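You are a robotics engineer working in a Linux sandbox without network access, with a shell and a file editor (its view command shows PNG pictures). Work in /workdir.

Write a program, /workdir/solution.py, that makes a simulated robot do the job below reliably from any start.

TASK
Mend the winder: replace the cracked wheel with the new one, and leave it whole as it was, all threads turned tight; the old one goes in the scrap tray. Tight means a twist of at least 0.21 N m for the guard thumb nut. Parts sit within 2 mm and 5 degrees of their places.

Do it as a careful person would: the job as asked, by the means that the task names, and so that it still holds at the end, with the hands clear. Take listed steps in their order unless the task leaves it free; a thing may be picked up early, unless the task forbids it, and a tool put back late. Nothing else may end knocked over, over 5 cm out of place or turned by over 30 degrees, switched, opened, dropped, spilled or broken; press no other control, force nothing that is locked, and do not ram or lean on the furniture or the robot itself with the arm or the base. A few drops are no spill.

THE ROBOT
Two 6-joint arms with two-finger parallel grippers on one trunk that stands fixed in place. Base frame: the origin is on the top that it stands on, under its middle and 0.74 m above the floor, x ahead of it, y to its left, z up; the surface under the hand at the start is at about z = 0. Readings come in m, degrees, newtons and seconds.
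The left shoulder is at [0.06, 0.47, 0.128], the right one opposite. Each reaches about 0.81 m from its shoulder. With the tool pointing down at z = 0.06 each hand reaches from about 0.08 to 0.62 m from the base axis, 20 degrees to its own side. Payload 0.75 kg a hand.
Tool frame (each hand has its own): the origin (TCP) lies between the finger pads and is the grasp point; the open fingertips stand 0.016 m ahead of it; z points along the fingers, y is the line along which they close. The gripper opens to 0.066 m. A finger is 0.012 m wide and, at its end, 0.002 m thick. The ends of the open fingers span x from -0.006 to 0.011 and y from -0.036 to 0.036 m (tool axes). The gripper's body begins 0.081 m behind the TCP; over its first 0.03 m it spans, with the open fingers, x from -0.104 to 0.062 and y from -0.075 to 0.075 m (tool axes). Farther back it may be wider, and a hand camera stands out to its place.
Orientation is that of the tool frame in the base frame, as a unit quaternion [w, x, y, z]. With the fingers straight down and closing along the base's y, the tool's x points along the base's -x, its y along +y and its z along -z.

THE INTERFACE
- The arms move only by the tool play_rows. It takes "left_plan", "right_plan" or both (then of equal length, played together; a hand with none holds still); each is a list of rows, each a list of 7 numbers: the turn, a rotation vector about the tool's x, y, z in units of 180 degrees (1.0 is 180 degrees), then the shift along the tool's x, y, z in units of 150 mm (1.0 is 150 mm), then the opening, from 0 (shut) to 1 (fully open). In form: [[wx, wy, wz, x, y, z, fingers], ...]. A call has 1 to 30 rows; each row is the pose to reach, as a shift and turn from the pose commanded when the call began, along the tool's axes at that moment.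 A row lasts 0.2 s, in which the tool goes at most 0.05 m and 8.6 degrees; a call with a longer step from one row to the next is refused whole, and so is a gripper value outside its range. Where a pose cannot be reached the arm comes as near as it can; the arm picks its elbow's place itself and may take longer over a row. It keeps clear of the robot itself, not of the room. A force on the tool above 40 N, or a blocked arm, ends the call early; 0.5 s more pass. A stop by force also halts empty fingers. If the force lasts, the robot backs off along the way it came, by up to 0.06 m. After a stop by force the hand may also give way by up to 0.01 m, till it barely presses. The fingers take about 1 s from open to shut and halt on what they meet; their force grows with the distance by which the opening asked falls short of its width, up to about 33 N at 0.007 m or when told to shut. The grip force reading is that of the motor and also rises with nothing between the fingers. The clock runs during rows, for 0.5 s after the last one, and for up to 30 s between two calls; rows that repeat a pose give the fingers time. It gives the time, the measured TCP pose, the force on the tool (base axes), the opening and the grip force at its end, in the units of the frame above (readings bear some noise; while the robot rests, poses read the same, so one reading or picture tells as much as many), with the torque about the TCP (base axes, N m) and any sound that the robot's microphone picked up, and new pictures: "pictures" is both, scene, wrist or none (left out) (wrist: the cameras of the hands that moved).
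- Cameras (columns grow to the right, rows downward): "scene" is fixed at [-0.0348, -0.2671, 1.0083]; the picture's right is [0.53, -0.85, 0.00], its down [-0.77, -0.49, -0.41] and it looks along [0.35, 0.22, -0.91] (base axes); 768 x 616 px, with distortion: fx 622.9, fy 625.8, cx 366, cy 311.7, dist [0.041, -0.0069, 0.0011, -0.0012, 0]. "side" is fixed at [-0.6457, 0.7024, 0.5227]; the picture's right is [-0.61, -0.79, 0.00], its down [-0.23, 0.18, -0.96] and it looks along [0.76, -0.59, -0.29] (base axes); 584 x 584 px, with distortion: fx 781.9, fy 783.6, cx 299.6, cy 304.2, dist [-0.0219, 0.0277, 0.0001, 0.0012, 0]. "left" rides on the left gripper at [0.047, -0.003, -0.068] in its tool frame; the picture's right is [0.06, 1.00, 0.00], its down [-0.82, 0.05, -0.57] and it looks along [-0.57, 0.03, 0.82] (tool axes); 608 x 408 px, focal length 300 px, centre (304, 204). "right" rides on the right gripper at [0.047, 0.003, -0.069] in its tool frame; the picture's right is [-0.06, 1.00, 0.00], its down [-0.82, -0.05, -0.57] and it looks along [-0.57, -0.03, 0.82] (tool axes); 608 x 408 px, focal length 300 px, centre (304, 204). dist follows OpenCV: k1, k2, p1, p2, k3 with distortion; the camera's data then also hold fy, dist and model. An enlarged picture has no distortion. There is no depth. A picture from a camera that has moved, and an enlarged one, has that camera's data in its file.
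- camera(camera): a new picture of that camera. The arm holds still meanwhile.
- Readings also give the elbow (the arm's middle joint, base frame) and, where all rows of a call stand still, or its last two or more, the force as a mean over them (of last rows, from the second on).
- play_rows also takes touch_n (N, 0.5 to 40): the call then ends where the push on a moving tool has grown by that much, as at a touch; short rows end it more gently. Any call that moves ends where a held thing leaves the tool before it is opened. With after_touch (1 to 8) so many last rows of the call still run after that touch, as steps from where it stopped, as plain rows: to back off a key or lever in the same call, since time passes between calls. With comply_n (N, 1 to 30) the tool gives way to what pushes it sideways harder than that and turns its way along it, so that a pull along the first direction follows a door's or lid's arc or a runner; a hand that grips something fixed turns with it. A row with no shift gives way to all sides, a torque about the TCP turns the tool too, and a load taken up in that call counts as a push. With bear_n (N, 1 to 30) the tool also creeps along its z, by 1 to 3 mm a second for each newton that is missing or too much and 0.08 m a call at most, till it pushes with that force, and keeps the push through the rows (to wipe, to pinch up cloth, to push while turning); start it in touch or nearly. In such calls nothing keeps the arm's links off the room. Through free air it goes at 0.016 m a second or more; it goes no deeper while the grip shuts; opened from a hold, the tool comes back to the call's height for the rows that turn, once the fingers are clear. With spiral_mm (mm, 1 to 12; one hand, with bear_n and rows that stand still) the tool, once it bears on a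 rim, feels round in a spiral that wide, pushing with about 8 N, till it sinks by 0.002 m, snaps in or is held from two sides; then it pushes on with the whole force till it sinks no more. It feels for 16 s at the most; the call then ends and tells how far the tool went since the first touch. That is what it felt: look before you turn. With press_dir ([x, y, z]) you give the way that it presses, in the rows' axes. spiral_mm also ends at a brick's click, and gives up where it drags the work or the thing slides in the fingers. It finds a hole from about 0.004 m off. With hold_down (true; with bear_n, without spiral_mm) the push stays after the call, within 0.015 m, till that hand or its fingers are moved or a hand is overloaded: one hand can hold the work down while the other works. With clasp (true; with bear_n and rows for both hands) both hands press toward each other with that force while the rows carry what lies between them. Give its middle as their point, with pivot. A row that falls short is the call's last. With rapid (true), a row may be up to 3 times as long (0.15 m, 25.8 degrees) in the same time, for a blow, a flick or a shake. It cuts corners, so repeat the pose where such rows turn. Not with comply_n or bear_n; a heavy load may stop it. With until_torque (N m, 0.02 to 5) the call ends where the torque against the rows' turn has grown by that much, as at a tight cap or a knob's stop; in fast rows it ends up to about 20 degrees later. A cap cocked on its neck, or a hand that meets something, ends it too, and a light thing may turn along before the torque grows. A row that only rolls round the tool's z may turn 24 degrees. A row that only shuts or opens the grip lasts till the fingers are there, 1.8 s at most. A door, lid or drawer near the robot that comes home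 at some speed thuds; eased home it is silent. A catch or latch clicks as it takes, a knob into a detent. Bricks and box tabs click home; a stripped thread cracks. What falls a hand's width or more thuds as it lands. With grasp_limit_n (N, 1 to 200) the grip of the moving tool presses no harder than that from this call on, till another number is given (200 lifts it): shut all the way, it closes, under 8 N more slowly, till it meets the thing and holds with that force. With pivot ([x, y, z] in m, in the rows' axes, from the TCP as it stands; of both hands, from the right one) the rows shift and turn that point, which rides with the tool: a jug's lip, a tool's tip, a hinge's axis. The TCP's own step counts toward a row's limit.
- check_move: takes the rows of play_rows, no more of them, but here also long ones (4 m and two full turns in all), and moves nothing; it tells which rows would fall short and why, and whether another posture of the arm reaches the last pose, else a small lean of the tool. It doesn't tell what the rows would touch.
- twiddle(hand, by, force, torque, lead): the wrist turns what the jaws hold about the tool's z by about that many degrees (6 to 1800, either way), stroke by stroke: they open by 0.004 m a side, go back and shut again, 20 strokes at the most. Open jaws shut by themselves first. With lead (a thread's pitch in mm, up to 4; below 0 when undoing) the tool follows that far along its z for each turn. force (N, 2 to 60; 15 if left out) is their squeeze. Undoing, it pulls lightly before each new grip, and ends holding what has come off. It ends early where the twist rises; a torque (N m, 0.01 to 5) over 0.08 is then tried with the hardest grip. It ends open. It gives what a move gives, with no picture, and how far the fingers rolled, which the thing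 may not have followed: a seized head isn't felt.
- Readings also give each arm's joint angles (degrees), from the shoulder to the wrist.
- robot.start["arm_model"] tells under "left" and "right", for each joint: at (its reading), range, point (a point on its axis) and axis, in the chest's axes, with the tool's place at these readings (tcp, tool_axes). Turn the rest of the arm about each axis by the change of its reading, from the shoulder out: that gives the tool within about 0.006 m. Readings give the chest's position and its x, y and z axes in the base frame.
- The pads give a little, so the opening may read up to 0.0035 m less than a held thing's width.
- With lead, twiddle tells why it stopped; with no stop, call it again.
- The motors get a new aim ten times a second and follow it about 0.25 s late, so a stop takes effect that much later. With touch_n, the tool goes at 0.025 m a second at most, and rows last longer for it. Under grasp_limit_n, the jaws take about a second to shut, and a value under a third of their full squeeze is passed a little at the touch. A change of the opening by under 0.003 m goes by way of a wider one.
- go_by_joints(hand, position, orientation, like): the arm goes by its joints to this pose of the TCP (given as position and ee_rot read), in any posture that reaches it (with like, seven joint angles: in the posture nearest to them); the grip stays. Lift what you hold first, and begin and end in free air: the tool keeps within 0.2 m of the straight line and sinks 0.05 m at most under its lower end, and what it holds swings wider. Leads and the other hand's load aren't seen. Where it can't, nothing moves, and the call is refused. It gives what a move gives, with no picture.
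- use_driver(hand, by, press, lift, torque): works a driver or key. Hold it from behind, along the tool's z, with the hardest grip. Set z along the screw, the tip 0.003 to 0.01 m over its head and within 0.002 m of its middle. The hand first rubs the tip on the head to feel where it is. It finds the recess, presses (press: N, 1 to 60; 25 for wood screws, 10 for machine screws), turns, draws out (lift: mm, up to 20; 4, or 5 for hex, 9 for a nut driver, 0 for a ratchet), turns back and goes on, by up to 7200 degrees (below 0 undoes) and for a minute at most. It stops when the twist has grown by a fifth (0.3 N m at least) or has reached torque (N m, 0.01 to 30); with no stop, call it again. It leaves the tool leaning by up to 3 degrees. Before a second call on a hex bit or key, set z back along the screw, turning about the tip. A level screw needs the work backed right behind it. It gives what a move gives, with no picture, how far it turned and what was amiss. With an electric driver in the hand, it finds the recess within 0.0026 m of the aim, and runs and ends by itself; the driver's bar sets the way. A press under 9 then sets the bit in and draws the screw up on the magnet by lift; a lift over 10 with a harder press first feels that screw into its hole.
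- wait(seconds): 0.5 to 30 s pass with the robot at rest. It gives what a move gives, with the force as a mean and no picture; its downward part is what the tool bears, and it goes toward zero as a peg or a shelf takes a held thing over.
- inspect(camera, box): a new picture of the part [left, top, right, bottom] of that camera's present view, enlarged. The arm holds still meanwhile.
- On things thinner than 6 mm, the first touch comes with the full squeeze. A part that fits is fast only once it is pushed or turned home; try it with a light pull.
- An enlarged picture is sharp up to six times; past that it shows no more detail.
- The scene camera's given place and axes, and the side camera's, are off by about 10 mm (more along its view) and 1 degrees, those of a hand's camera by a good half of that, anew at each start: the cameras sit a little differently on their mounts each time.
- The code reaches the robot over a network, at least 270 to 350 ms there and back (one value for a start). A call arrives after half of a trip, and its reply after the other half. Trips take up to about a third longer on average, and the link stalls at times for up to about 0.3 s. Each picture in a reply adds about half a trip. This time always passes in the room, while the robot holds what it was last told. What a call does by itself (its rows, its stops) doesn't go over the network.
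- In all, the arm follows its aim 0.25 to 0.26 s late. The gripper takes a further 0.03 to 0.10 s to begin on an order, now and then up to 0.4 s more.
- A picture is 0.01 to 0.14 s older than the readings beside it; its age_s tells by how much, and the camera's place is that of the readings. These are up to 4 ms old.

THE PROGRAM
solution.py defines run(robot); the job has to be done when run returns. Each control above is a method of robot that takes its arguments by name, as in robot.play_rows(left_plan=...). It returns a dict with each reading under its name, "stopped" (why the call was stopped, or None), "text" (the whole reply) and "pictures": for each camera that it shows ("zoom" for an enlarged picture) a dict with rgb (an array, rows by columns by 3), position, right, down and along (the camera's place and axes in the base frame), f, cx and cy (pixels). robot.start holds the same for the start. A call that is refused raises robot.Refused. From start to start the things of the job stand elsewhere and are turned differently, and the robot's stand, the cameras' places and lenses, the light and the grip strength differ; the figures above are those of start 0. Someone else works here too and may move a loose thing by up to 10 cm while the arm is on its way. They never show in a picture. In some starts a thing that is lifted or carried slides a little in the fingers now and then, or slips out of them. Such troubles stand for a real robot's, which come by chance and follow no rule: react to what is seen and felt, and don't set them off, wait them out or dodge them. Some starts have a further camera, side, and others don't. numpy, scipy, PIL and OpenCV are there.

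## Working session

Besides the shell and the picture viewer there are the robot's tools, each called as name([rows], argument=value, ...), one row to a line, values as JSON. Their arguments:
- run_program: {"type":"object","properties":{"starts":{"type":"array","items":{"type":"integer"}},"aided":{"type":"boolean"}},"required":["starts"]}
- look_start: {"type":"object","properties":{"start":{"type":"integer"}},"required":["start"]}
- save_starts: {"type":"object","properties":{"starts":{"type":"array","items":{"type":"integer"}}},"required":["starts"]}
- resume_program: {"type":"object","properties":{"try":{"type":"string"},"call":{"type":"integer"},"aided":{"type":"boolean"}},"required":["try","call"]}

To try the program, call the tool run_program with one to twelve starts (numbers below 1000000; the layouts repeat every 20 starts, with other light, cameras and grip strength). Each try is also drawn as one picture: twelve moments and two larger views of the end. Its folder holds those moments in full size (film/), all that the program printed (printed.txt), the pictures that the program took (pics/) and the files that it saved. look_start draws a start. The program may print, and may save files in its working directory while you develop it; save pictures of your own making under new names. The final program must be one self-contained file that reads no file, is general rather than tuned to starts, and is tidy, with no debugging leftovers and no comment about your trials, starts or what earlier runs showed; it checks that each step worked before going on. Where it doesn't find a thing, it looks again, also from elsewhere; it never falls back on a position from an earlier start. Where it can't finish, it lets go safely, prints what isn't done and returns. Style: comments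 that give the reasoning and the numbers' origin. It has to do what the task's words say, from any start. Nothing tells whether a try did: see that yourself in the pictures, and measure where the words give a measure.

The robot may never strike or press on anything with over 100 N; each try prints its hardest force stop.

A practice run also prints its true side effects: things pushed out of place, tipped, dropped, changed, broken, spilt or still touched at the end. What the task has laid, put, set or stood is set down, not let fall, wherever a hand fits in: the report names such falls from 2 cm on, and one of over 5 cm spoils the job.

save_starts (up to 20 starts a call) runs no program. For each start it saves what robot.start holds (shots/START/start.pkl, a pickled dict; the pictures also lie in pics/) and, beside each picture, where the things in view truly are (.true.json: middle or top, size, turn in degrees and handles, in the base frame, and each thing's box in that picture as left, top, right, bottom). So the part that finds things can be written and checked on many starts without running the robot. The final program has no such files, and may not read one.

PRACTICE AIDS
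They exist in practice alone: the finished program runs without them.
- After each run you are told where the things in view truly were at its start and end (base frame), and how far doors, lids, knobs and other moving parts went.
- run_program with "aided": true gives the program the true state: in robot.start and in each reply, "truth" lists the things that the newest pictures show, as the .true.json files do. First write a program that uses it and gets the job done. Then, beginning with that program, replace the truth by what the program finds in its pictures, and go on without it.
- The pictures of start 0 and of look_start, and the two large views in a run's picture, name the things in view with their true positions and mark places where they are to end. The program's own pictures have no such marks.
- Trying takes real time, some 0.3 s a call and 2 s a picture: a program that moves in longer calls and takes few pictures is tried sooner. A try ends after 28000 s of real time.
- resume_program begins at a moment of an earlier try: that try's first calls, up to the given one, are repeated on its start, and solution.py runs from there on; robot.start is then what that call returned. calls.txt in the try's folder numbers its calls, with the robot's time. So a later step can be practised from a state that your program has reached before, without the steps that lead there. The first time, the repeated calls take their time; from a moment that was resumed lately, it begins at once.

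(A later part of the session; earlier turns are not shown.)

```bash
cd /workdir && cat src/20_vision.py
```

```text
# ---------------------------------------------------------------- seeing
# A colour is a function of hue (degrees), saturation and brightness (0..255)
# that gives 0..1. The things' hues are: guard and spool 3, bench 30, wheel hub
# 43, winder body and paper 55 (pale), tray 218. The ramps leave room for a
# camera's colour cast, for shade and for the lamp's glare.

WOOD_RGB = np.array([120, 90, 58])


def ramp(x, zero, one):
    return np.clip((x - zero) / (one - zero), 0, 1)


def red(h, s, v):
    return ramp(abs(h - 1), 21, 13) * ramp(s, 0.12, 0.25) * ramp(v, 20, 35)


def wood(h, s, v):
    return ramp(h, 10, 18) * ramp(h, 52, 43) * ramp(s, 0.18, 0.32) * ramp(v, 25, 40)


def cream(h, s, v):
    return ramp(h, 28, 38) * ramp(h, 130, 100) * ramp(s, 0.46, 0.36) * ramp(v, 60, 90)


def paper(h, s, v):
    return ramp(s, 0.4, 0.3) * ramp(v, 80, 110)


def steel(h, s, v):
    return ramp(s, 0.32, 0.2) * ramp(v, 35, 50)


def yellow(h, s, v):
    return ramp(h, 30, 36) * ramp(h, 64, 56) * ramp(s, 0.35, 0.5) * ramp(v, 30, 50)


def black(h, s, v):
    return ramp(v * (1 + 2 * ramp(s, 0.25, 0.6)), 125, 85)


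def new_tyre(h, s, v):
    return ramp(s, 0.45, 0.3) * ramp(v, 105, 75)


def old_tyre(h, s, v):
    return ramp(s, 0.35, 0.22) * ramp(v, 50, 75)


def blue(h, s, v):
    return ramp(abs(h - 218), 35, 20) * ramp(s, 0.15, 0.3)


def anything(h, s, v):
    return np.ones_like(v)


def but(colour):
    return lambda h, s, v: 1 - colour(h, s, v)


def hue_sat_val(rgb):
    h, s, v = cv2.split(cv2.cvtColor(rgb, cv2.COLOR_RGB2HSV))
    return (h + 60) % 360 - 60, s, v


class View:
    """A picture, freed of distortion, and the pose of the camera that took it."""

    def __init__(self, picture, gains=1.0):
        rgb = picture["rgb"]
        self.focal = np.array([picture["f"], picture.get("fy", picture["f"])], float)
        self.middle = np.array([picture["cx"], picture["cy"]], float) - 0.5
        if np.any(picture.get("dist", 0)):
            lens = np.diag([*self.focal, 1.0])
            lens[:2, 2] = self.middle
            rgb = cv2.undistort(rgb, lens, np.array(picture["dist"], float))
        self.rgb = (rgb * gains).astype(np.float32)
        self.size = np.array(rgb.shape[1::-1])
        axes = np.c_[picture["right"], picture["down"], picture["along"]]
        self.pose = Pose(picture["position"], Rotation.from_matrix(axes).as_matrix())
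        self.masked = np.zeros(rgb.shape[:2], np.uint8)
        self.layers = {}

    def project(self, points):
        q = self.pose.into(points)
        return q[..., :2] / np.maximum(q[..., 2:], 1e-3) * self.focal + self.middle

    def pixels(self, uv):
        """Row and column of each image point, and whether it is in plain view."""
        col, row = np.moveaxis(np.clip(np.rint(uv), 0, self.size - 1).astype(int), -1, 0)
        inside = np.all((uv > 3) & (uv < self.size - 4), axis=-1)
        return row, col, inside & (self.masked[row, col] == 0)

    def colour_at(self, points):
        row, col, seen = self.pixels(self.project(points))
        return np.median(self.rgb[row, col][seen], 0) if seen.any() else np.zeros(3)

    def mask(self, points):
        """Leave out what lies behind this convex body, which is cut off just before the lens."""
        ahead = self.pose.into(points)[:, 2] - 0.01
        front, back = ahead > 0, ahead <= 0
        share = ahead[front, None, None] / (ahead[front, None, None] - ahead[back, None])
        cuts = points[front, None] + share * (points[back] - points[front, None])
        if front.any():
            uv = self.project(np.vstack([points[front], cuts.reshape(-1, 3)]))
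            cv2.fillPoly(self.masked, [cv2.convexHull(uv.astype(np.int32))], 1)

    def scan(self, marks, spots, axes=np.eye(3)):
        """How well (0..1) a thing would match the picture at each of these spots.

        marks lists colours with the thing's points that must show them. Points
        out of view don't count, but a colour needs a third of its points in view.
        """
        score = np.ones(len(spots))
        for colour, points in marks:
            if colour not in self.layers:
                self.layers[colour] = colour(*hue_sat_val(cv2.blur(self.rgb, (2, 2))))
            left = np.flatnonzero(score > 0.25)
            row, col, seen = self.pixels(self.project(spots[left, None] + points @ axes.T))
            hits = (self.layers[colour][row, col] * seen).sum(1)
            score[score <= 0.25] = 0
            score[left] *= hits / np.maximum(seen.sum(1), len(points) / 3)
        return score

    def candidates(self, marks, spots, yaws=(0,), count=4):
        """The best matching poses, at least 2 cm apart, with their scores."""
        scores = np.array([self.scan(marks, spots, spin(yaw)) for yaw in yaws])
        score, found = scores.max(0), []
        while len(found) < count and score.max() > 0.3:
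            best = score.argmax()
            found.append((Pose(spots[best], spin(yaws[scores[:, best].argmax()])), score[best]))
            score = score * (across(spots - spots[best]) > 0.02)
        return found

    def box_round(self, point, radius):
        """The part of the picture that holds this ball, at most six times enlarged."""
        half_height = radius * self.focal[1] / np.linalg.norm(point - self.pose.p)
        half = self.size / 2 * np.clip(2 * half_height / self.size[1], 1 / 6, 1)
        middle = np.clip(self.project(point), half, self.size - half)
        return [int(round(edge)) for edge in (*(middle - half), *(middle + half))]

    def edges(self, points, along, outward, inner, outer, reach):
        """Seek the edge between two colours across an outline, up to reach pixels off.

        Gives the edge's image points, their normals, which were in view and which found.
        """
        uv = self.project(points)
        tangent = unit(self.project(points + 1e-4 * along) - uv)
        normal = tangent[:, ::-1] * [1, -1]
        normal *= np.sign(((self.project(points + 1e-4 * outward) - uv) * normal).sum(1))[:, None]
        beside = 5  # colours are judged this many half pixels off an edge, clear of its blur
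        steps = np.arange(-2 * reach - beside, 2 * reach + beside + 1) / 2
        line = uv[:, None] + steps[:, None] * normal[:, None]
        profile = sum(cv2.remap(self.rgb, (line + k * tangent[:, None]).astype(np.float32), None,
                                cv2.INTER_LINEAR, borderMode=cv2.BORDER_REPLICATE)
                      for k in (-1, 0, 1)) / 3
        slope = np.linalg.norm(gaussian_filter1d(profile, 1.4, axis=1, order=1), axis=2)
        hsv = hue_sat_val(profile)
        match = np.roll(inner(*hsv), beside, 1) * np.roll(outer(*hsv), -beside, 1)
        peak = (slope >= np.roll(slope, 1, 1)) & (slope > np.roll(slope, -1, 1))
        score = slope * match * (peak & (match > 0.25)) * (1 - 0.5 * (steps / (reach + 1)) ** 2)
        best = score[:, beside:-beside].argmax(1) + beside
        each = np.arange(len(best))
        # Blur mixes light, not grey levels: the true edge is where the light changes fastest.
        light = np.linalg.norm(gaussian_filter1d(profile ** 2.2, 1.4, axis=1, order=1), axis=2)
        top = best + light[each[:, None], best[:, None] + [-2, -1, 0, 1, 2]].argmax(1) - 2
        a, b, c = (light[each, top + k] for k in (-1, 0, 1))
        offset = steps[top] + np.clip(0.25 * (a - c) / np.minimum(a - 2 * b + c, -1e-6), -0.5, 0.5)
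        edge = uv + offset[:, None] * normal
        seen = self.pixels(uv)[2]
        return edge, normal, seen, seen & self.pixels(edge)[2] & (score[each, best] > 1.0)

    def snap(self, outline, guess, doubt):
        """Shift a thing by up to twice the doubt, to where most of its outline runs along edges."""
        stretches = outline(guess.into(self.pose.p))
        points, along = (np.vstack([s[k] for s in stretches]) @ guess.R.T for k in (0, 1))
        points += guess.p
        tangent = unit(self.project(points + 1e-4 * along) - self.project(points)) @ [1, 1j]
        # Squared as complex numbers, the slopes of light and dark edges point the same way.
        slope = (gaussian_filter(self.rgb, (1.5, 1.5, 0), (0, 1, 0))
                 + 1j * gaussian_filter(self.rgb, (1.5, 1.5, 0), (1, 0, 0)))
        edges = (slope ** 2).sum(2) / ((abs(slope) ** 2).sum(2) + 20)
        sideways, deep = np.linspace(-2, 2, 41), np.linspace(-2, 2, 9)
        shifts = grid(sideways, sideways, deep) @ swing(UP, guess.p - self.pose.p).T * np.max(doubt)
        row, col, seen = self.pixels(self.project(points + shifts[:, None]))
        score = -((edges[row, col] / tangent ** 2).real * seen).sum(1) / np.maximum(seen.sum(1), len(points) / 2)
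        return guess.shifted(shifts[np.argmax(score - 0.01 * ((shifts / doubt) ** 2).sum(1))])

    def fit(self, outline, guess, shift_doubt, turn_doubt, snap=False):
        """Move a thing from its guessed pose till its outline lies on the picture's edges.

        outline(eye) lists, as seen from eye in the thing's frame, stretches of
        (points, along, outward, inner colour, outer colour). The doubts (m and
        degrees, for all or each axis) say how firmly the guess holds. Small things,
        whose edges crowd, are best snapped first. Gives the pose and the share of
        the visible outline that was found in its place.
        """
        doubt = np.r_[np.ones(3) * shift_doubt, np.ones(3) * np.radians(turn_doubt)]
        scale = self.focal[0] / np.linalg.norm(guess.p - self.pose.p)  # pixels a metre
        pose = self.snap(outline, guess, shift_doubt) if snap else guess
        reach = 6 if snap else int(2.5 * doubt[:3].max() * scale)
        for reach in [r for r in (reach, reach // 2, reach // 2, reach // 4) if r > 3] + [3, 3]:
            stretches = [s for s in outline(pose.into(self.pose.p)) if len(s[0])]
            points = np.vstack([s[0] for s in stretches])
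            edge, normal, seen, found = map(np.concatenate, zip(*(
                self.edges(pose.out(p), t @ pose.R.T, n @ pose.R.T, inner, outer, reach)
                for p, t, n, inner, outer in stretches)))
            for leniency in np.geomspace(reach / 2, reach / 6, 5):
                world = pose.out(points)
                uv = self.project(world)
                miss = ((uv - edge) * normal).sum(1)
                gain = np.stack([((self.project(world + 1e-5 * axis) - uv) * normal).sum(1) / 1e-5
                                 for axis in np.eye(3)], 1)
                slopes = np.c_[gain, np.cross(world - pose.p, gain)] * doubt
                weight = found / (1 + (miss / leniency) ** 2) ** 2
                strayed = np.r_[pose.p - guess.p, rotvec_of(pose.R @ guess.R.T)] / doubt
                step = -doubt * np.linalg.solve((slopes.T * weight) @ slopes + np.eye(6),
                                                slopes.T @ (weight * miss) + strayed)
                pose = Pose(pose.p + step[:3], turn(step[3:]) @ pose.R)
        in_place = found & (abs(miss) < max(1.2, 0.0003 * scale))  # no edge is quite sharp
        return pose, in_place.sum() / max(seen.sum(), 30)


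class Camera:
    def __init__(self, robot, name):
        self.robot, self.name, self.gains = robot, name, 1.0
        self.lens = View(robot.start["pictures"][name])

    def look(self, point=None, radius=None):
        """A new picture: the whole one, or that ball enlarged."""
        if point is None:
            return View(self.robot.camera(camera=self.name)["pictures"][self.name], self.gains)
        box = self.lens.box_round(point, radius)
        return View(self.robot.inspect(camera=self.name, box=box)["pictures"]["zoom"], self.gains)

    def balance(self, view, bench_points):
        """Undo a strong colour cast, judged by points that mostly show the bench."""
        cast = np.log(view.colour_at(bench_points) / WOOD_RGB + 1e-3)
        if np.ptp(cast) > 0.3:  # grain and sheen account for up to 0.15
            self.gains = self.gains * np.exp(0.85 * (cast.mean() - cast))  # sheen makes it look stronger


def rim(radius, z, inner, outer, eye=None, arc=(0, 180), middle=(0, 0), count=72):
    """Outline of a level circle; given eye, only its stretch within so many degrees of the eye's side."""
    outward = circle(1.0, 0.0, count)
    if eye is not None:
        off = abs(wrap(np.arange(count) * 360 / count - bearing(eye - [*middle, 0])))
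        outward = outward[(off >= arc[0]) & (off <= arc[1])]
    return radius * outward + [*middle, z], np.cross(UP, outward), outward, inner, outer


def far_side(radius, eye, middle=(0, 0)):
    """The arc of a cylinder's top edge that stands against the background."""
    return np.degrees(np.arccos(min(radius / across(eye - [*middle, 0]), 1))), 180


def flank(start, end, radius, side, inner, outer, eye, count):
    """Outline, on the given side, of a round bar that runs from start to end."""
    start, end = np.array(start, float), np.array(end, float)
    along = unit(end - start)
    sight = eye - start - along * ((eye - start) @ along)
    sideways = unit(np.cross(along, sight))
    share = min(radius / np.linalg.norm(sight), 1.0)
    outward = unit(sight) * share + sideways * np.sign(sideways @ side) * np.sqrt(1 - share ** 2)
    return (np.linspace(start, end, count) + radius * outward,
            np.tile(along, (count, 1)), np.tile(outward, (count, 1)), inner, outer)


def polygon(corners, inner, outer, count):
    """Outline of a flat, convex shape; outer gives the colour beyond each of its sides."""
    corners = np.array(corners, float)
    stretches = []
    for start, end, beyond in zip(corners, np.roll(corners, -1, 0), outer):
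        points = np.linspace(start, end, count + 4)[2:-2]
        stretches.append((points, np.tile(unit(end - start), (count, 1)),
                          np.tile(unit((start + end) / 2 - corners.mean(0)), (count, 1)), inner, beyond))
    return stretches
```

```bash
cd /workdir && cat src/30_things.py src/40_arm.py
```

```text
# ---------------------------------------------------------------- the things
# Sizes are measured from enlarged pictures. The winder's frame lies on the
# bench under the spindle, with y toward the spool. The leaflet's lies in
# the middle of its footprint, with x away from its printed face.

BODY_X, BODY_Y, BODY_TOP, BODY_ROUNDING = (-0.0475, 0.0475), (-0.0798, 0.120), 0.0472, 0.009
SPOOL, SPOOL_RADIUS, SPOOL_TOP = (0.020, 0.0951), 0.0119, 0.0866
BOBBIN, BOBBIN_RADIUS, BOBBIN_TOP = (-0.020, -0.062), 0.0099, 0.0627
SPINDLE_TIP, PITCH, THREAD_TRAVEL = 0.0925, 0.00125, 0.0075
TRAY_X, TRAY_Y, TRAY_RIM, TRAY_WALL, TRAY_FLOOR = (-0.05, 0.05), (-0.065, 0.065), 0.025, 0.007, 0.004
LEAFLET_FOOT, LEAFLET_END, LEAFLET_RIDGE, LEAFLET_LEAN = 0.0965, 0.21, 0.265, 0.14


def border(xs, ys, z, grow=0.0):
    """Points round a rectangle that is grown by that much."""
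    (x0, x1), (y0, y1) = np.add(xs, (-grow, grow)), np.add(ys, (-grow, grow))
    return np.vstack([grid((x0, x1), np.linspace(y0, y1, 9), z), grid(np.linspace(x0, x1, 6)[1:-1], (y0, y1), z)])


def winder_outline(eye):
    """The body's rounded upper edges, the spool and the bobbin."""
    r = BODY_ROUNDING
    (x0, x1), (y0, y1), z = np.add(BODY_X, (r, -r)), np.add(BODY_Y, (r, -r)), BODY_TOP - r
    stretches = []
    for start, end, side, count in (((x0, y0, z), (x0, y1, z), (-1, 0, 0), 50),
                                    ((x1, y0, z), (x1, y1, z), (1, 0, 0), 50),
                                    ((x0, y0, z), (x1, y0, z), (0, -1, 0), 25),
                                    ((x0, y1, z), (x1, y1, z), (0, 1, 0), 25)):
        if (eye - start) @ side < r:  # else the wall below this edge shows, and hides its outline
            stretches.append(flank(start, end, r, side + 0.2 * UP, cream, wood, eye, count))
    sideways = np.cross(UP, eye - [*SPOOL, 0])
    if across(sideways) > 0.03:
        stretches += [flank((*SPOOL, 0.054), (*SPOOL, 0.084), SPOOL_RADIUS, side, red, but(red), eye, 10)
                      for side in (sideways, -sideways)]
    return stretches + [rim(radius, top, colour, but(colour), eye, far_side(radius, eye, middle), middle, 36)
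                        for middle, radius, top, colour in ((SPOOL, SPOOL_RADIUS, SPOOL_TOP, red),
                                                            (BOBBIN, BOBBIN_RADIUS, BOBBIN_TOP, steel))]


def tray_outline(eye):
    corners = grid(TRAY_X, TRAY_Y, TRAY_RIM - 0.001)[[0, 1, 3, 2]]
    sides = polygon(corners, blue, [but(blue)] * 4, 20)
    return [side for side in sides if (eye - side[0][0]) @ side[2][0] < 0]


def on_leaflet(ys, heights):
    points = grid(0.0, ys, heights)
    points[:, 0] = LEAFLET_LEAN * points[:, 2] / LEAFLET_RIDGE - LEAFLET_FOOT
    return points


def leaflet_outline(eye):
    corners = on_leaflet((-LEAFLET_END, LEAFLET_END), (0.0, LEAFLET_RIDGE))[[0, 2, 3, 1]]
    return polygon(corners, paper, [wood] + [but(paper)] * 3, 30)


WINDER_MARKS = [(cream, border(BODY_X, BODY_Y, BODY_TOP, -0.008)),
                (but(cream), border(BODY_X, BODY_Y, 0.02, 0.02))]
SPOOL_MARK = (red, circle(0.007, SPOOL_TOP - 0.003, 8) + [*SPOOL, 0])
TRAY_MARKS = [(blue, border(TRAY_X, TRAY_Y, TRAY_RIM, -0.008)),
              (but(blue), border(TRAY_X, TRAY_Y, 0.015, 0.012))]
LEAFLET_MARKS = [(paper, on_leaflet(np.linspace(-0.195, 0.195, 9), (0.015, 0.12))),
                 (wood, grid(-LEAFLET_FOOT - 0.015, np.linspace(-0.2, 0.2, 12))),
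                 (but(paper), on_leaflet((-0.23, 0.23), (0.01, 0.04, 0.08, 0.14, 0.2))),
                 (paper, on_leaflet((-0.195, 0.195), (0.04, 0.08, 0.14, 0.2)))]
LEAFLET_HULL = np.vstack([on_leaflet((-LEAFLET_END, LEAFLET_END), (0.0, LEAFLET_RIDGE)),
                          grid(LEAFLET_FOOT, (-LEAFLET_END, LEAFLET_END))])


class Part:
    """A round part of the stack. Its frame lies in the middle of its top face."""

    name = radius = height = seated_top = marks = None
    bore = None  # how far the bore reaches down from the top face
    bite = None  # how far the top face lies beyond the TCP in a grasp

    def __init__(self):
        self.grasped = Pose((0, 0, self.bite), FINGERS_DOWN)  # its place in the tool frame, as aimed for
        self.opening = min(2 * self.radius + 0.016, FULL_OPENING)
        self.pose = None  # where it was last seen or left; None while in a hand or out of sight

    def hull(self, margin=0.001):
        return np.vstack([circle(self.radius + margin, z, 24) for z in (margin, -self.height)])

    def looks_right(self, view, pose):
        return True


class Nut(Part):
    name, radius, height, bore, seated_top, bite = "thumb nut", 0.015, 0.015, 0.015, 0.087, 0.0055
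    marks = [(steel, np.vstack([circle(0.008), circle(0.012)])), (but(steel), circle(0.0205, -0.004, 16))]

    def outline(self, eye):
        return [rim(0.0143, 0.0, steel, anything), rim(0.0054, 0.0, anything, steel, count=24)]


class Guard(Part):
    name, radius, height, bore, seated_top, bite = "guard", 0.029, 0.026, 0.003, 0.072, 0.002
    marks = [(red, np.vstack([circle(0.021), circle(0.026)])), (but(red), circle(0.037, -0.008, 16))]

    def outline(self, eye):
        return [rim(0.029, -0.0005, red, but(red), eye, far_side(0.029, eye) if across(eye) > 0.059 else (0, 180), count=90)]


class Wheel(Part):
    radius, height, bore, seated_top, bite = 0.0195, 0.013, 0.013, 0.0645, 0.0065

    def __init__(self, name, tyre):
        super().__init__()
        self.name, self.tyre = name, tyre
        self.marks = [(yellow, circle(0.009)), (tyre, circle(0.016))]

    def outline(self, eye):
        """The hub's chamfer is lit on the near side; elsewhere it is as dark as a new tyre."""
        near = far_side(self.radius, eye)[0]
        return [rim(0.0134, 0.0, yellow, self.tyre, eye, (0, 40)),
                rim(0.0128 if self.tyre is new_tyre else 0.0133, 0.0, yellow, self.tyre, eye, (80, 180)),
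                rim(self.radius, -0.0012, self.tyre, anything, eye, (near + 10, 180)),
                rim(self.radius, -0.012, self.tyre, anything, eye, (0, near - 10))]

    def looks_right(self, view, pose):
        """The old tyre has gone grey: it is 0.9 times as bright as the hub, the new one 0.3 times."""
        tyre, hub = (view.colour_at(pose.out(circle(radius))).max() for radius in (0.016, 0.009))
        return (tyre > 0.62 * hub) == (self.tyre is old_tyre)

# ---------------------------------------------------------------- an arm

FULL_OPENING = 0.066
WRIST = 0.200     # behind the TCP; this and the next from robot.start["arm_model"]
STRETCH = 0.606   # shoulder to wrist with a straight elbow
ROLL_LIMIT = 155  # the last joint stops at 175 degrees either way


def finger_edges(opening, side):
    """Tip corner and upward direction of a finger's front and back edge, in the tool frame."""
    flip, gap = np.array([1, side, 1]), np.array([0, opening / 2, 0])
    return ((gap + [0.0080, 0.0003, 0.0172]) * flip, flip * [0.160, 0.545, -1],
            (gap + [-0.0019, 0.0, 0.0156]) * flip, flip * [-0.366, 0.105, -1])


def fingers_outline(opening):
    stretches = []
    for side in (-1, 1):
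        front, up_front, back, up_back = finger_edges(opening, side)
        for start, end, outward, count in (
                (front + 0.002 * up_front, front + 0.022 * up_front, (1, side, 0), 25),
                (back + 0.002 * up_back, back + 0.030 * up_back, (0, -side, 0), 25),
                (0.85 * front + 0.15 * back, 0.15 * front + 0.85 * back, (0, -side, 0.3), 10)):
            stretches.append((np.linspace(start, end, count), np.tile(unit(end - start), (count, 1)),
                              np.tile(outward, (count, 1)), black, but(black)))
    return lambda eye: stretches


def finger_hull(opening, side):
    """A finger is a wedge: 12 mm wide at its tip, 56 by 30 mm at its root."""
    return np.vstack([grid((-0.003, 0.009), side * (opening / 2 + np.array([-0.0005, 0.003])), 0.0175),
                      grid((-0.028, 0.028), side * (opening / 2 + np.array([0.004, 0.033])), -0.045)])


def hand_points(opening):
    """Points on the fingers, their rail, the camera, its mount and the wrist, in the tool frame."""
    fingers = [np.linspace(*np.split(finger_hull(opening, side), 2), 8).reshape(-1, 3) for side in (-1, 1)]
    return np.vstack(fingers + [border((-0.02, 0.02), (-0.076, 0.076), -0.068),
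                                grid((0.045, 0.065), (-0.012, 0.012), -0.066),
                                grid((-0.06, -0.083, -0.106), (-0.025, 0, 0.025), (-0.081, -0.125)),
                                circle(0.045, -0.14), circle(0.045, -0.2)])


class Arm:
    """One arm. Poses given to and by it are true ones, as far as its camera has shown.

    The motors' readings are off by millimetres and degrees, but by the same
    amount in the same posture. That error is measured against the winder.
    """

    def __init__(self, robot, side):
        self.robot, self.side, self.camera = robot, side, Camera(robot, side)
        self.shoulder = np.add(robot.start["chest position"], robot.start["arm_model"][side]["point"][1])
        self.load, self.held = None, None  # the part in the fingers, and its pose in the tool frame
        self.note(robot.start)
        self.aim = self.read  # what the motors are told
        self.grip = 1.0
        self.mount = self.read.inverse() @ self.camera.lens.pose  # the camera's pose in the tool frame
        self.calibrated = False
        self.shift_error, self.turn_error = np.zeros(3), np.zeros(3)

    def note(self, reply):
        w, x, y, z = reply[self.side + "_ee_rot"]
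        self.read = Pose(reply[self.side + "_position"], Rotation.from_quat([x, y, z, w]).as_matrix())
        self.opening = reply[self.side + "_opening"]
        self.moment = reply[self.side + "_moment"][2]

    # -- where the tool is

    def heading(self, p):
        return bearing(p - self.shoulder)

    @property
    def tool(self):
        # The turn error comes from the arm's joints, so it swings round with the arm.
        error = turn(spin(self.heading(self.read.p)) @ self.turn_error)
        return Pose(self.read.p + self.shift_error, error @ self.read.R)

    def reading_for(self, pose):
        p = pose.p - self.shift_error
        return Pose(p, turn(spin(self.heading(p)) @ self.turn_error).T @ pose.R)

    def correct(self, true):
        """Take this as the tool's true pose at the present readings."""
        self.shift_error = true.p - self.read.p
        self.turn_error = spin(-self.heading(self.read.p)) @ rotvec_of(true.R @ self.read.R.T)

    def roll(self, pose):
        """The last joint's angle."""
        return wrap(bearing(np.cross(pose.R[:, 1], UP)) - self.heading(pose.p))

    def slack(self, pose):
        """By how much the arm could stretch farther than this pose needs."""
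        return STRETCH - np.linalg.norm(self.reading_for(pose).out([0, 0, -WRIST]) - self.shoulder)

    def reaches(self, p):
        """Whether the fingers can point straight down there, with the elbow still well bent."""
        return self.slack(pointing_down(p, 0)) > 0.02

    def within_reach(self, pose):
        """The pose, leant toward the shoulder if the wrist would be too far out."""
        reading = self.reading_for(pose)
        back, home = -reading.R[:, 2], self.shoulder - reading.p
        far = np.linalg.norm(home)
        widest = np.arccos(np.clip((far ** 2 + WRIST ** 2 - (STRETCH - 0.012) ** 2) / (2 * far * WRIST), -1, 1))
        lean = max(np.radians(angle_between(back, home)) - widest, 0)
        return Pose(pose.p, turn(unit(np.cross(back, home)) * lean) @ pose.R)

    # -- its camera

    def look(self, point=None, radius=None):
        self.camera.lens.pose = self.tool @ self.mount
        view = self.camera.look(point, radius)
        view.pose = self.camera.lens.pose
        for side in (-1, 1):
            view.mask(self.tool.out(finger_hull(self.opening, side)))
        return view

    def calibrate(self):
        """Find where the camera sits on the hand, from how it sees the empty fingers."""
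        view = self.camera.look()
        view.pose = self.mount
        fingers, share = view.fit(fingers_outline(self.opening), Pose(), 0.006, 0.6)
        if share > 0.75 and np.linalg.norm(fingers.p) < 0.025:
            self.mount = fingers.inverse() @ self.mount
            self.calibrated = True
        return self.calibrated

    # -- moving

    def play(self, aims, **options):
        """Send the motors through these aims, one a row. Tells whether all rows ran."""
        for first in range(0, len(aims), 30):
            batch = aims[first:first + 30]
            steps = [self.aim.inverse() @ aim for aim in batch]
            rows = [[*(rotvec_of(s.R) / np.pi).tolist(), *(s.p / 0.15).tolist(), self.grip] for s in steps]
            reply = self.robot.play_rows(**{self.side + "_plan": rows}, **options)
            self.note(reply)
            if not reply["stopped"]:
                self.aim = batch[-1]
            elif "line" in reply["stopped"]:  # after a touch, the aim is level with the tool on the rows' line
                way = unit(batch[-1].p - self.aim.p)
                self.aim = self.aim.shifted(way * ((self.read.p - self.aim.p) @ way))
            else:
                self.aim = self.read
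            self.check_load()
            if reply["stopped"]:
                return False
        return True

    def check_load(self):
        if self.load and self.opening < 2 * self.load.radius - 0.008:
            part, self.load = self.load, None
            raise Mishap(f"the {part.name} slipped out of the fingers")

    def line(self, start, end, step, degrees=8.2):
        """Poses from start to end; the tool rolls the way that its last joint allows."""
        yaw = (self.heading(end.p) + self.roll(end)) - (self.heading(start.p) + self.roll(start))
        lean = rotvec_of(spin(-yaw) @ end.R @ start.R.T)
        swept = abs(yaw) + np.degrees(np.linalg.norm(lean))
        count = int(max(np.linalg.norm(end.p - start.p) / step, swept / degrees)) + 1  # a row may turn 8.6
        return [Pose(start.p + k * (end.p - start.p), spin(k * yaw) @ turn(k * lean) @ start.R)
                for k in np.arange(1, count + 1) / count]

    def go(self, *poses, step=0.025, **options):
        aims = [self.aim]
        for pose in poses:
            aims += self.line(aims[-1], self.reading_for(self.within_reach(pose)), step)
        return self.play(aims[1:], **options)

    def shift(self, by, step=0.006, **options):
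        return self.play(self.line(self.aim, self.aim.shifted(by), step), **options)

    def nudge(self, pose):
        """Move the aim by what is still missing, which makes up for sag and friction."""
        now = self.tool
        self.play(self.line(self.aim, Pose(self.aim.p + pose.p - now.p, pose.R @ now.R.T @ self.aim.R), 0.006))

    def centre(self, pose, tolerance):
        """Bring the tool over this pose. Its height stays, as reversing that upsets the rest."""
        for _ in range(6):
            if across(self.tool.p - pose.p) < tolerance and angle_between(self.tool.R[:, 2], pose.R[:, 2]) < 1:
                break
            self.nudge(Pose(at_height(pose.p, self.tool.p[2]), pose.R))

    def lower(self, pose):
        """Go down to this pose in steps, each of which makes up for the sideways error."""
        stuck = 0.0
        while self.tool.p[2] > pose.p[2] + 0.0012 and stuck < 0.03:  # friction alone holds back 0.02 m
            height = self.tool.p[2]
            drop = min(height - pose.p[2], 0.006)
            self.nudge(Pose(at_height(pose.p, height - drop), pose.R))
            stuck = stuck + drop if height - self.tool.p[2] < 0.0005 else 0.0

    def sink(self, height, force):
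        """Go straight down till something bears the tool, as is expected at this height.

        Friction can feel like a touch, so an early one counts only if it comes
        again. Tells by how much the tool has stayed above the height.
        """
        for _ in range(6):
            before = self.tool.p[2]
            free = self.shift(-UP * (max(before - height, 0) + 0.016), step=0.004, touch_n=force)
            left = self.tool.p[2] - height
            if left < -0.008 or not free and (left < 0.0015 or before - self.tool.p[2] < 0.001):
                break
        return left

    def twist(self, degrees, rise=0.0, rest=0, **options):
        """Roll about the fingers' axis, anticlockwise from above, and then stand still for some rows."""
        count = int(abs(degrees) / 23.5) + 1  # a row that only rolls may turn 24 degrees
        aims = [self.aim @ Pose((0, 0, -rise * k), spin(-degrees * k)) for k in np.arange(1, count + 1) / count]
        return self.play(aims + aims[-1:] * rest, **options)

    def open(self, opening):
        if self.load:
            self.load.pose, self.load = self.tool @ self.held, None
        self.grip = opening / FULL_OPENING
        self.play([self.aim])

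    def shut_on(self, part):
        """Tells whether the fingers have stopped at the part's width; the pads give 0.0035 m at most."""
        self.open(0.0)
        self.held = self.tool.inverse() @ part.pose
        return -0.005 < self.opening - 2 * part.radius < 0.002
```

```bash
cd /workdir && cat src/50_bench.py
```

```text
# ---------------------------------------------------------------- the bench

ROOM = 0.02  # what the hand keeps from things, where it can: it strays by up to 0.01 m


def outside(excess):
    """Distance from a solid, given by how much a point exceeds its bounds along each axis."""
    return np.linalg.norm(np.maximum(excess, 0), axis=-1) + np.minimum(excess.max(-1), 0)


def from_box(points, xs, ys, top):
    return outside(np.maximum([xs[0], ys[0], -1] - points, points - [xs[1], ys[1], top]))


def from_post(points, middle, radius, top):
    return outside(np.stack([across(points[..., :2] - middle[:2]) - radius, points[..., 2] - top], -1))


def patch(middle, half, step):
    """Bench points in a square."""
    steps = np.arange(-half, half + step / 2, step)
    return grid(steps, steps) + at_height(middle, 0)


def whole_bench(step):
    return grid(np.arange(-0.05, 0.65, step), np.arange(-0.5, 0.5, step))


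def standing(pose):
    """The nearest pose that stands flat on the bench."""
    return Pose(at_height(pose.p, 0), spin(bearing(pose.R[:, 0])))


class Bench:
    """What stands where. The scene camera's picture of the winder fixes the frame for all else."""

    def __init__(self, robot, parts):
        self.camera, self.parts = Camera(robot, "scene"), parts
        self.winder = self.leaflet = self.tray = self.overview = None

    # -- finding things

    def find_leaflet(self, view):
        for guess, _ in view.candidates(LEAFLET_MARKS, whole_bench(0.014), range(-60, 61, 5)):
            pose, share = view.fit(leaflet_outline, guess, (0.015, 0.015, 0.005), (1, 1, 4))
            if share > 0.5:
                return standing(pose)

    def find_winder(self, view):
        for guess, score in view.candidates([SPOOL_MARK] + WINDER_MARKS, whole_bench(0.005), range(-180, 180, 5)):
            pose, share = view.fit(winder_outline, guess, (0.005, 0.005, 0.001), (0.3, 0.3, 4))
            if score * share > 0.3:
                return standing(pose)

    def find_tray(self, view):
        for guess, score in view.candidates(TRAY_MARKS, whole_bench(0.006), range(-90, 90, 10), 2):
            pose, share = view.fit(tray_outline, guess, (0.01, 0.01, 0.002), (1, 1, 8))
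            if score > 0.7 and share > 0.55:
                return standing(pose)

    def take_stock(self, view):
        """Tells whether, with this picture, the three large things have been found."""
        self.leaflet = self.leaflet or self.find_leaflet(view)
        self.overview = self.without_leaflet(view)
        self.winder = self.winder or self.find_winder(view)
        self.tray = self.tray or self.find_tray(view)
        return self.leaflet and self.winder and self.tray

    def without_leaflet(self, view):
        """Its drawings look like the parts."""
        if self.leaflet:
            view.mask(self.leaflet.out(LEAFLET_HULL))
        return view

    def confirm(self, look, part, guess):
        """The part's exact pose, if an enlarged picture shows its shape and size near this one."""
        close = self.without_leaflet(look(guess.p, 2.2 * part.radius))
        pose, share = close.fit(part.outline, Pose(guess.p), 0.003, 1.5, snap=True)
        if share > 0.55 and abs(pose.p[2] - guess.p[2]) < 0.008 and part.looks_right(close, pose):
            return pose

    def find_part(self, look, part, shunned=()):
        """Seek the part by its colours: on the spindle, and lying on the bench or the winder."""
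        spots = whole_bench(0.002)
        spots[:, 2] = part.height + BODY_TOP * (from_box(self.winder.into(spots), BODY_X, BODY_Y, 1) < 0)
        for place in shunned:
            spots = spots[across(spots - place) > 0.015]
        stack = grid(*self.winder.p[:2], np.arange(part.seated_top, SPINDLE_TIP + part.bore, 0.002))
        view = self.without_leaflet(look())
        for guess, score in view.candidates(part.marks, stack) + view.candidates(part.marks, spots):
            pose = self.confirm(look, part, guess)
            if pose:
                return pose

    def on_spindle(self, part):
        return across(part.pose.p - self.winder.p) < 0.004

    def in_tray(self, part):
        inside = from_box(self.tray.into(part.pose.p), TRAY_X, TRAY_Y, 1) < -part.radius
        return inside and part.pose.p[2] < TRAY_FLOOR + part.height + 0.005

    # -- keeping clear of them

    def distances(self, points, but_part=None):
        """From each solid to the points."""
        w, t, leaf = self.winder.into(points), self.tray.into(points), self.leaflet.into(points)
        tray = from_box(t, TRAY_X, TRAY_Y, 1)
        face = (leaf + [LEAFLET_FOOT, 0, 0]) @ unit(np.array([-LEAFLET_RIDGE, 0, LEAFLET_LEAN]))
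        leaflet = from_box(leaf, (-LEAFLET_FOOT, LEAFLET_FOOT), (-LEAFLET_END, LEAFLET_END), LEAFLET_RIDGE)
        solids = [from_box(w, BODY_X, BODY_Y, BODY_TOP),
                  from_box(w, (-0.013, 0.013), np.add(BODY_Y, (-0.022, 0.022)), 0.008),  # its screwed-down lugs
                  from_post(w, SPOOL, SPOOL_RADIUS, 0.098), from_post(w, BOBBIN, BOBBIN_RADIUS, 0.068),
                  from_post(w, (0, 0), 0.004, SPINDLE_TIP), from_post(w, (0.022, 0), 0.002, 0.062),  # a brass pin
                  outside(np.stack([np.maximum(tray, -tray - TRAY_WALL), t[..., 2] - TRAY_RIM], -1)),
                  np.maximum(face, leaflet) - 0.008,  # it is light, and seen only from afar
                  from_post(points, (0, 0), 0.045, 0.06), from_post(points, (-0.01, 0), 0.025, 1),  # the robot's trunk
                  from_post(points, (0.06, 0.47), 0.11, 0.05), from_post(points, (0.06, -0.47), 0.11, 0.05)]
        return np.array(solids + [from_post(points, part.pose.p, part.radius, part.pose.p[2])
                                  for part in self.parts if part.pose and part is not but_part])

    def crowding(self, poses, points, but_part=None):
        """For a body in each of these poses: 0 if it has room all round, 1 for each thing it touches."""
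        nearest = self.distances(np.array([pose.out(points) for pose in poses]), but_part).min(-1)
        return (np.maximum(1 - nearest / ROOM, 0) ** 2).sum(0)

    def free_spot(self, part, arms, shunned=()):
        """Bare bench near the spindle that these arms reach, with room for the fingers round the part."""
        spots = patch(self.winder.p, 0.3, 0.01)
        bare = self.overview.scan([(wood, np.vstack([circle(0.015), circle(0.035), circle(0.055)]))], spots)
        room = self.distances(spots + UP * 0.01, part).min(0) - part.radius
        cost = across(spots - self.winder.p) + 3 * np.maximum(0.04 - room, 0) + 0.5 * (1 - bare)
        for best in np.argsort(cost):
            spot = spots[best]
            if (room[best] > 0.02 and all(arm.reaches(spot + UP * 0.09) for arm in arms)
                    and all(across(spot - other) > 0.05 for other in shunned)):
                return spot
        raise Trouble(f"there is no free place for the {part.name}")
```

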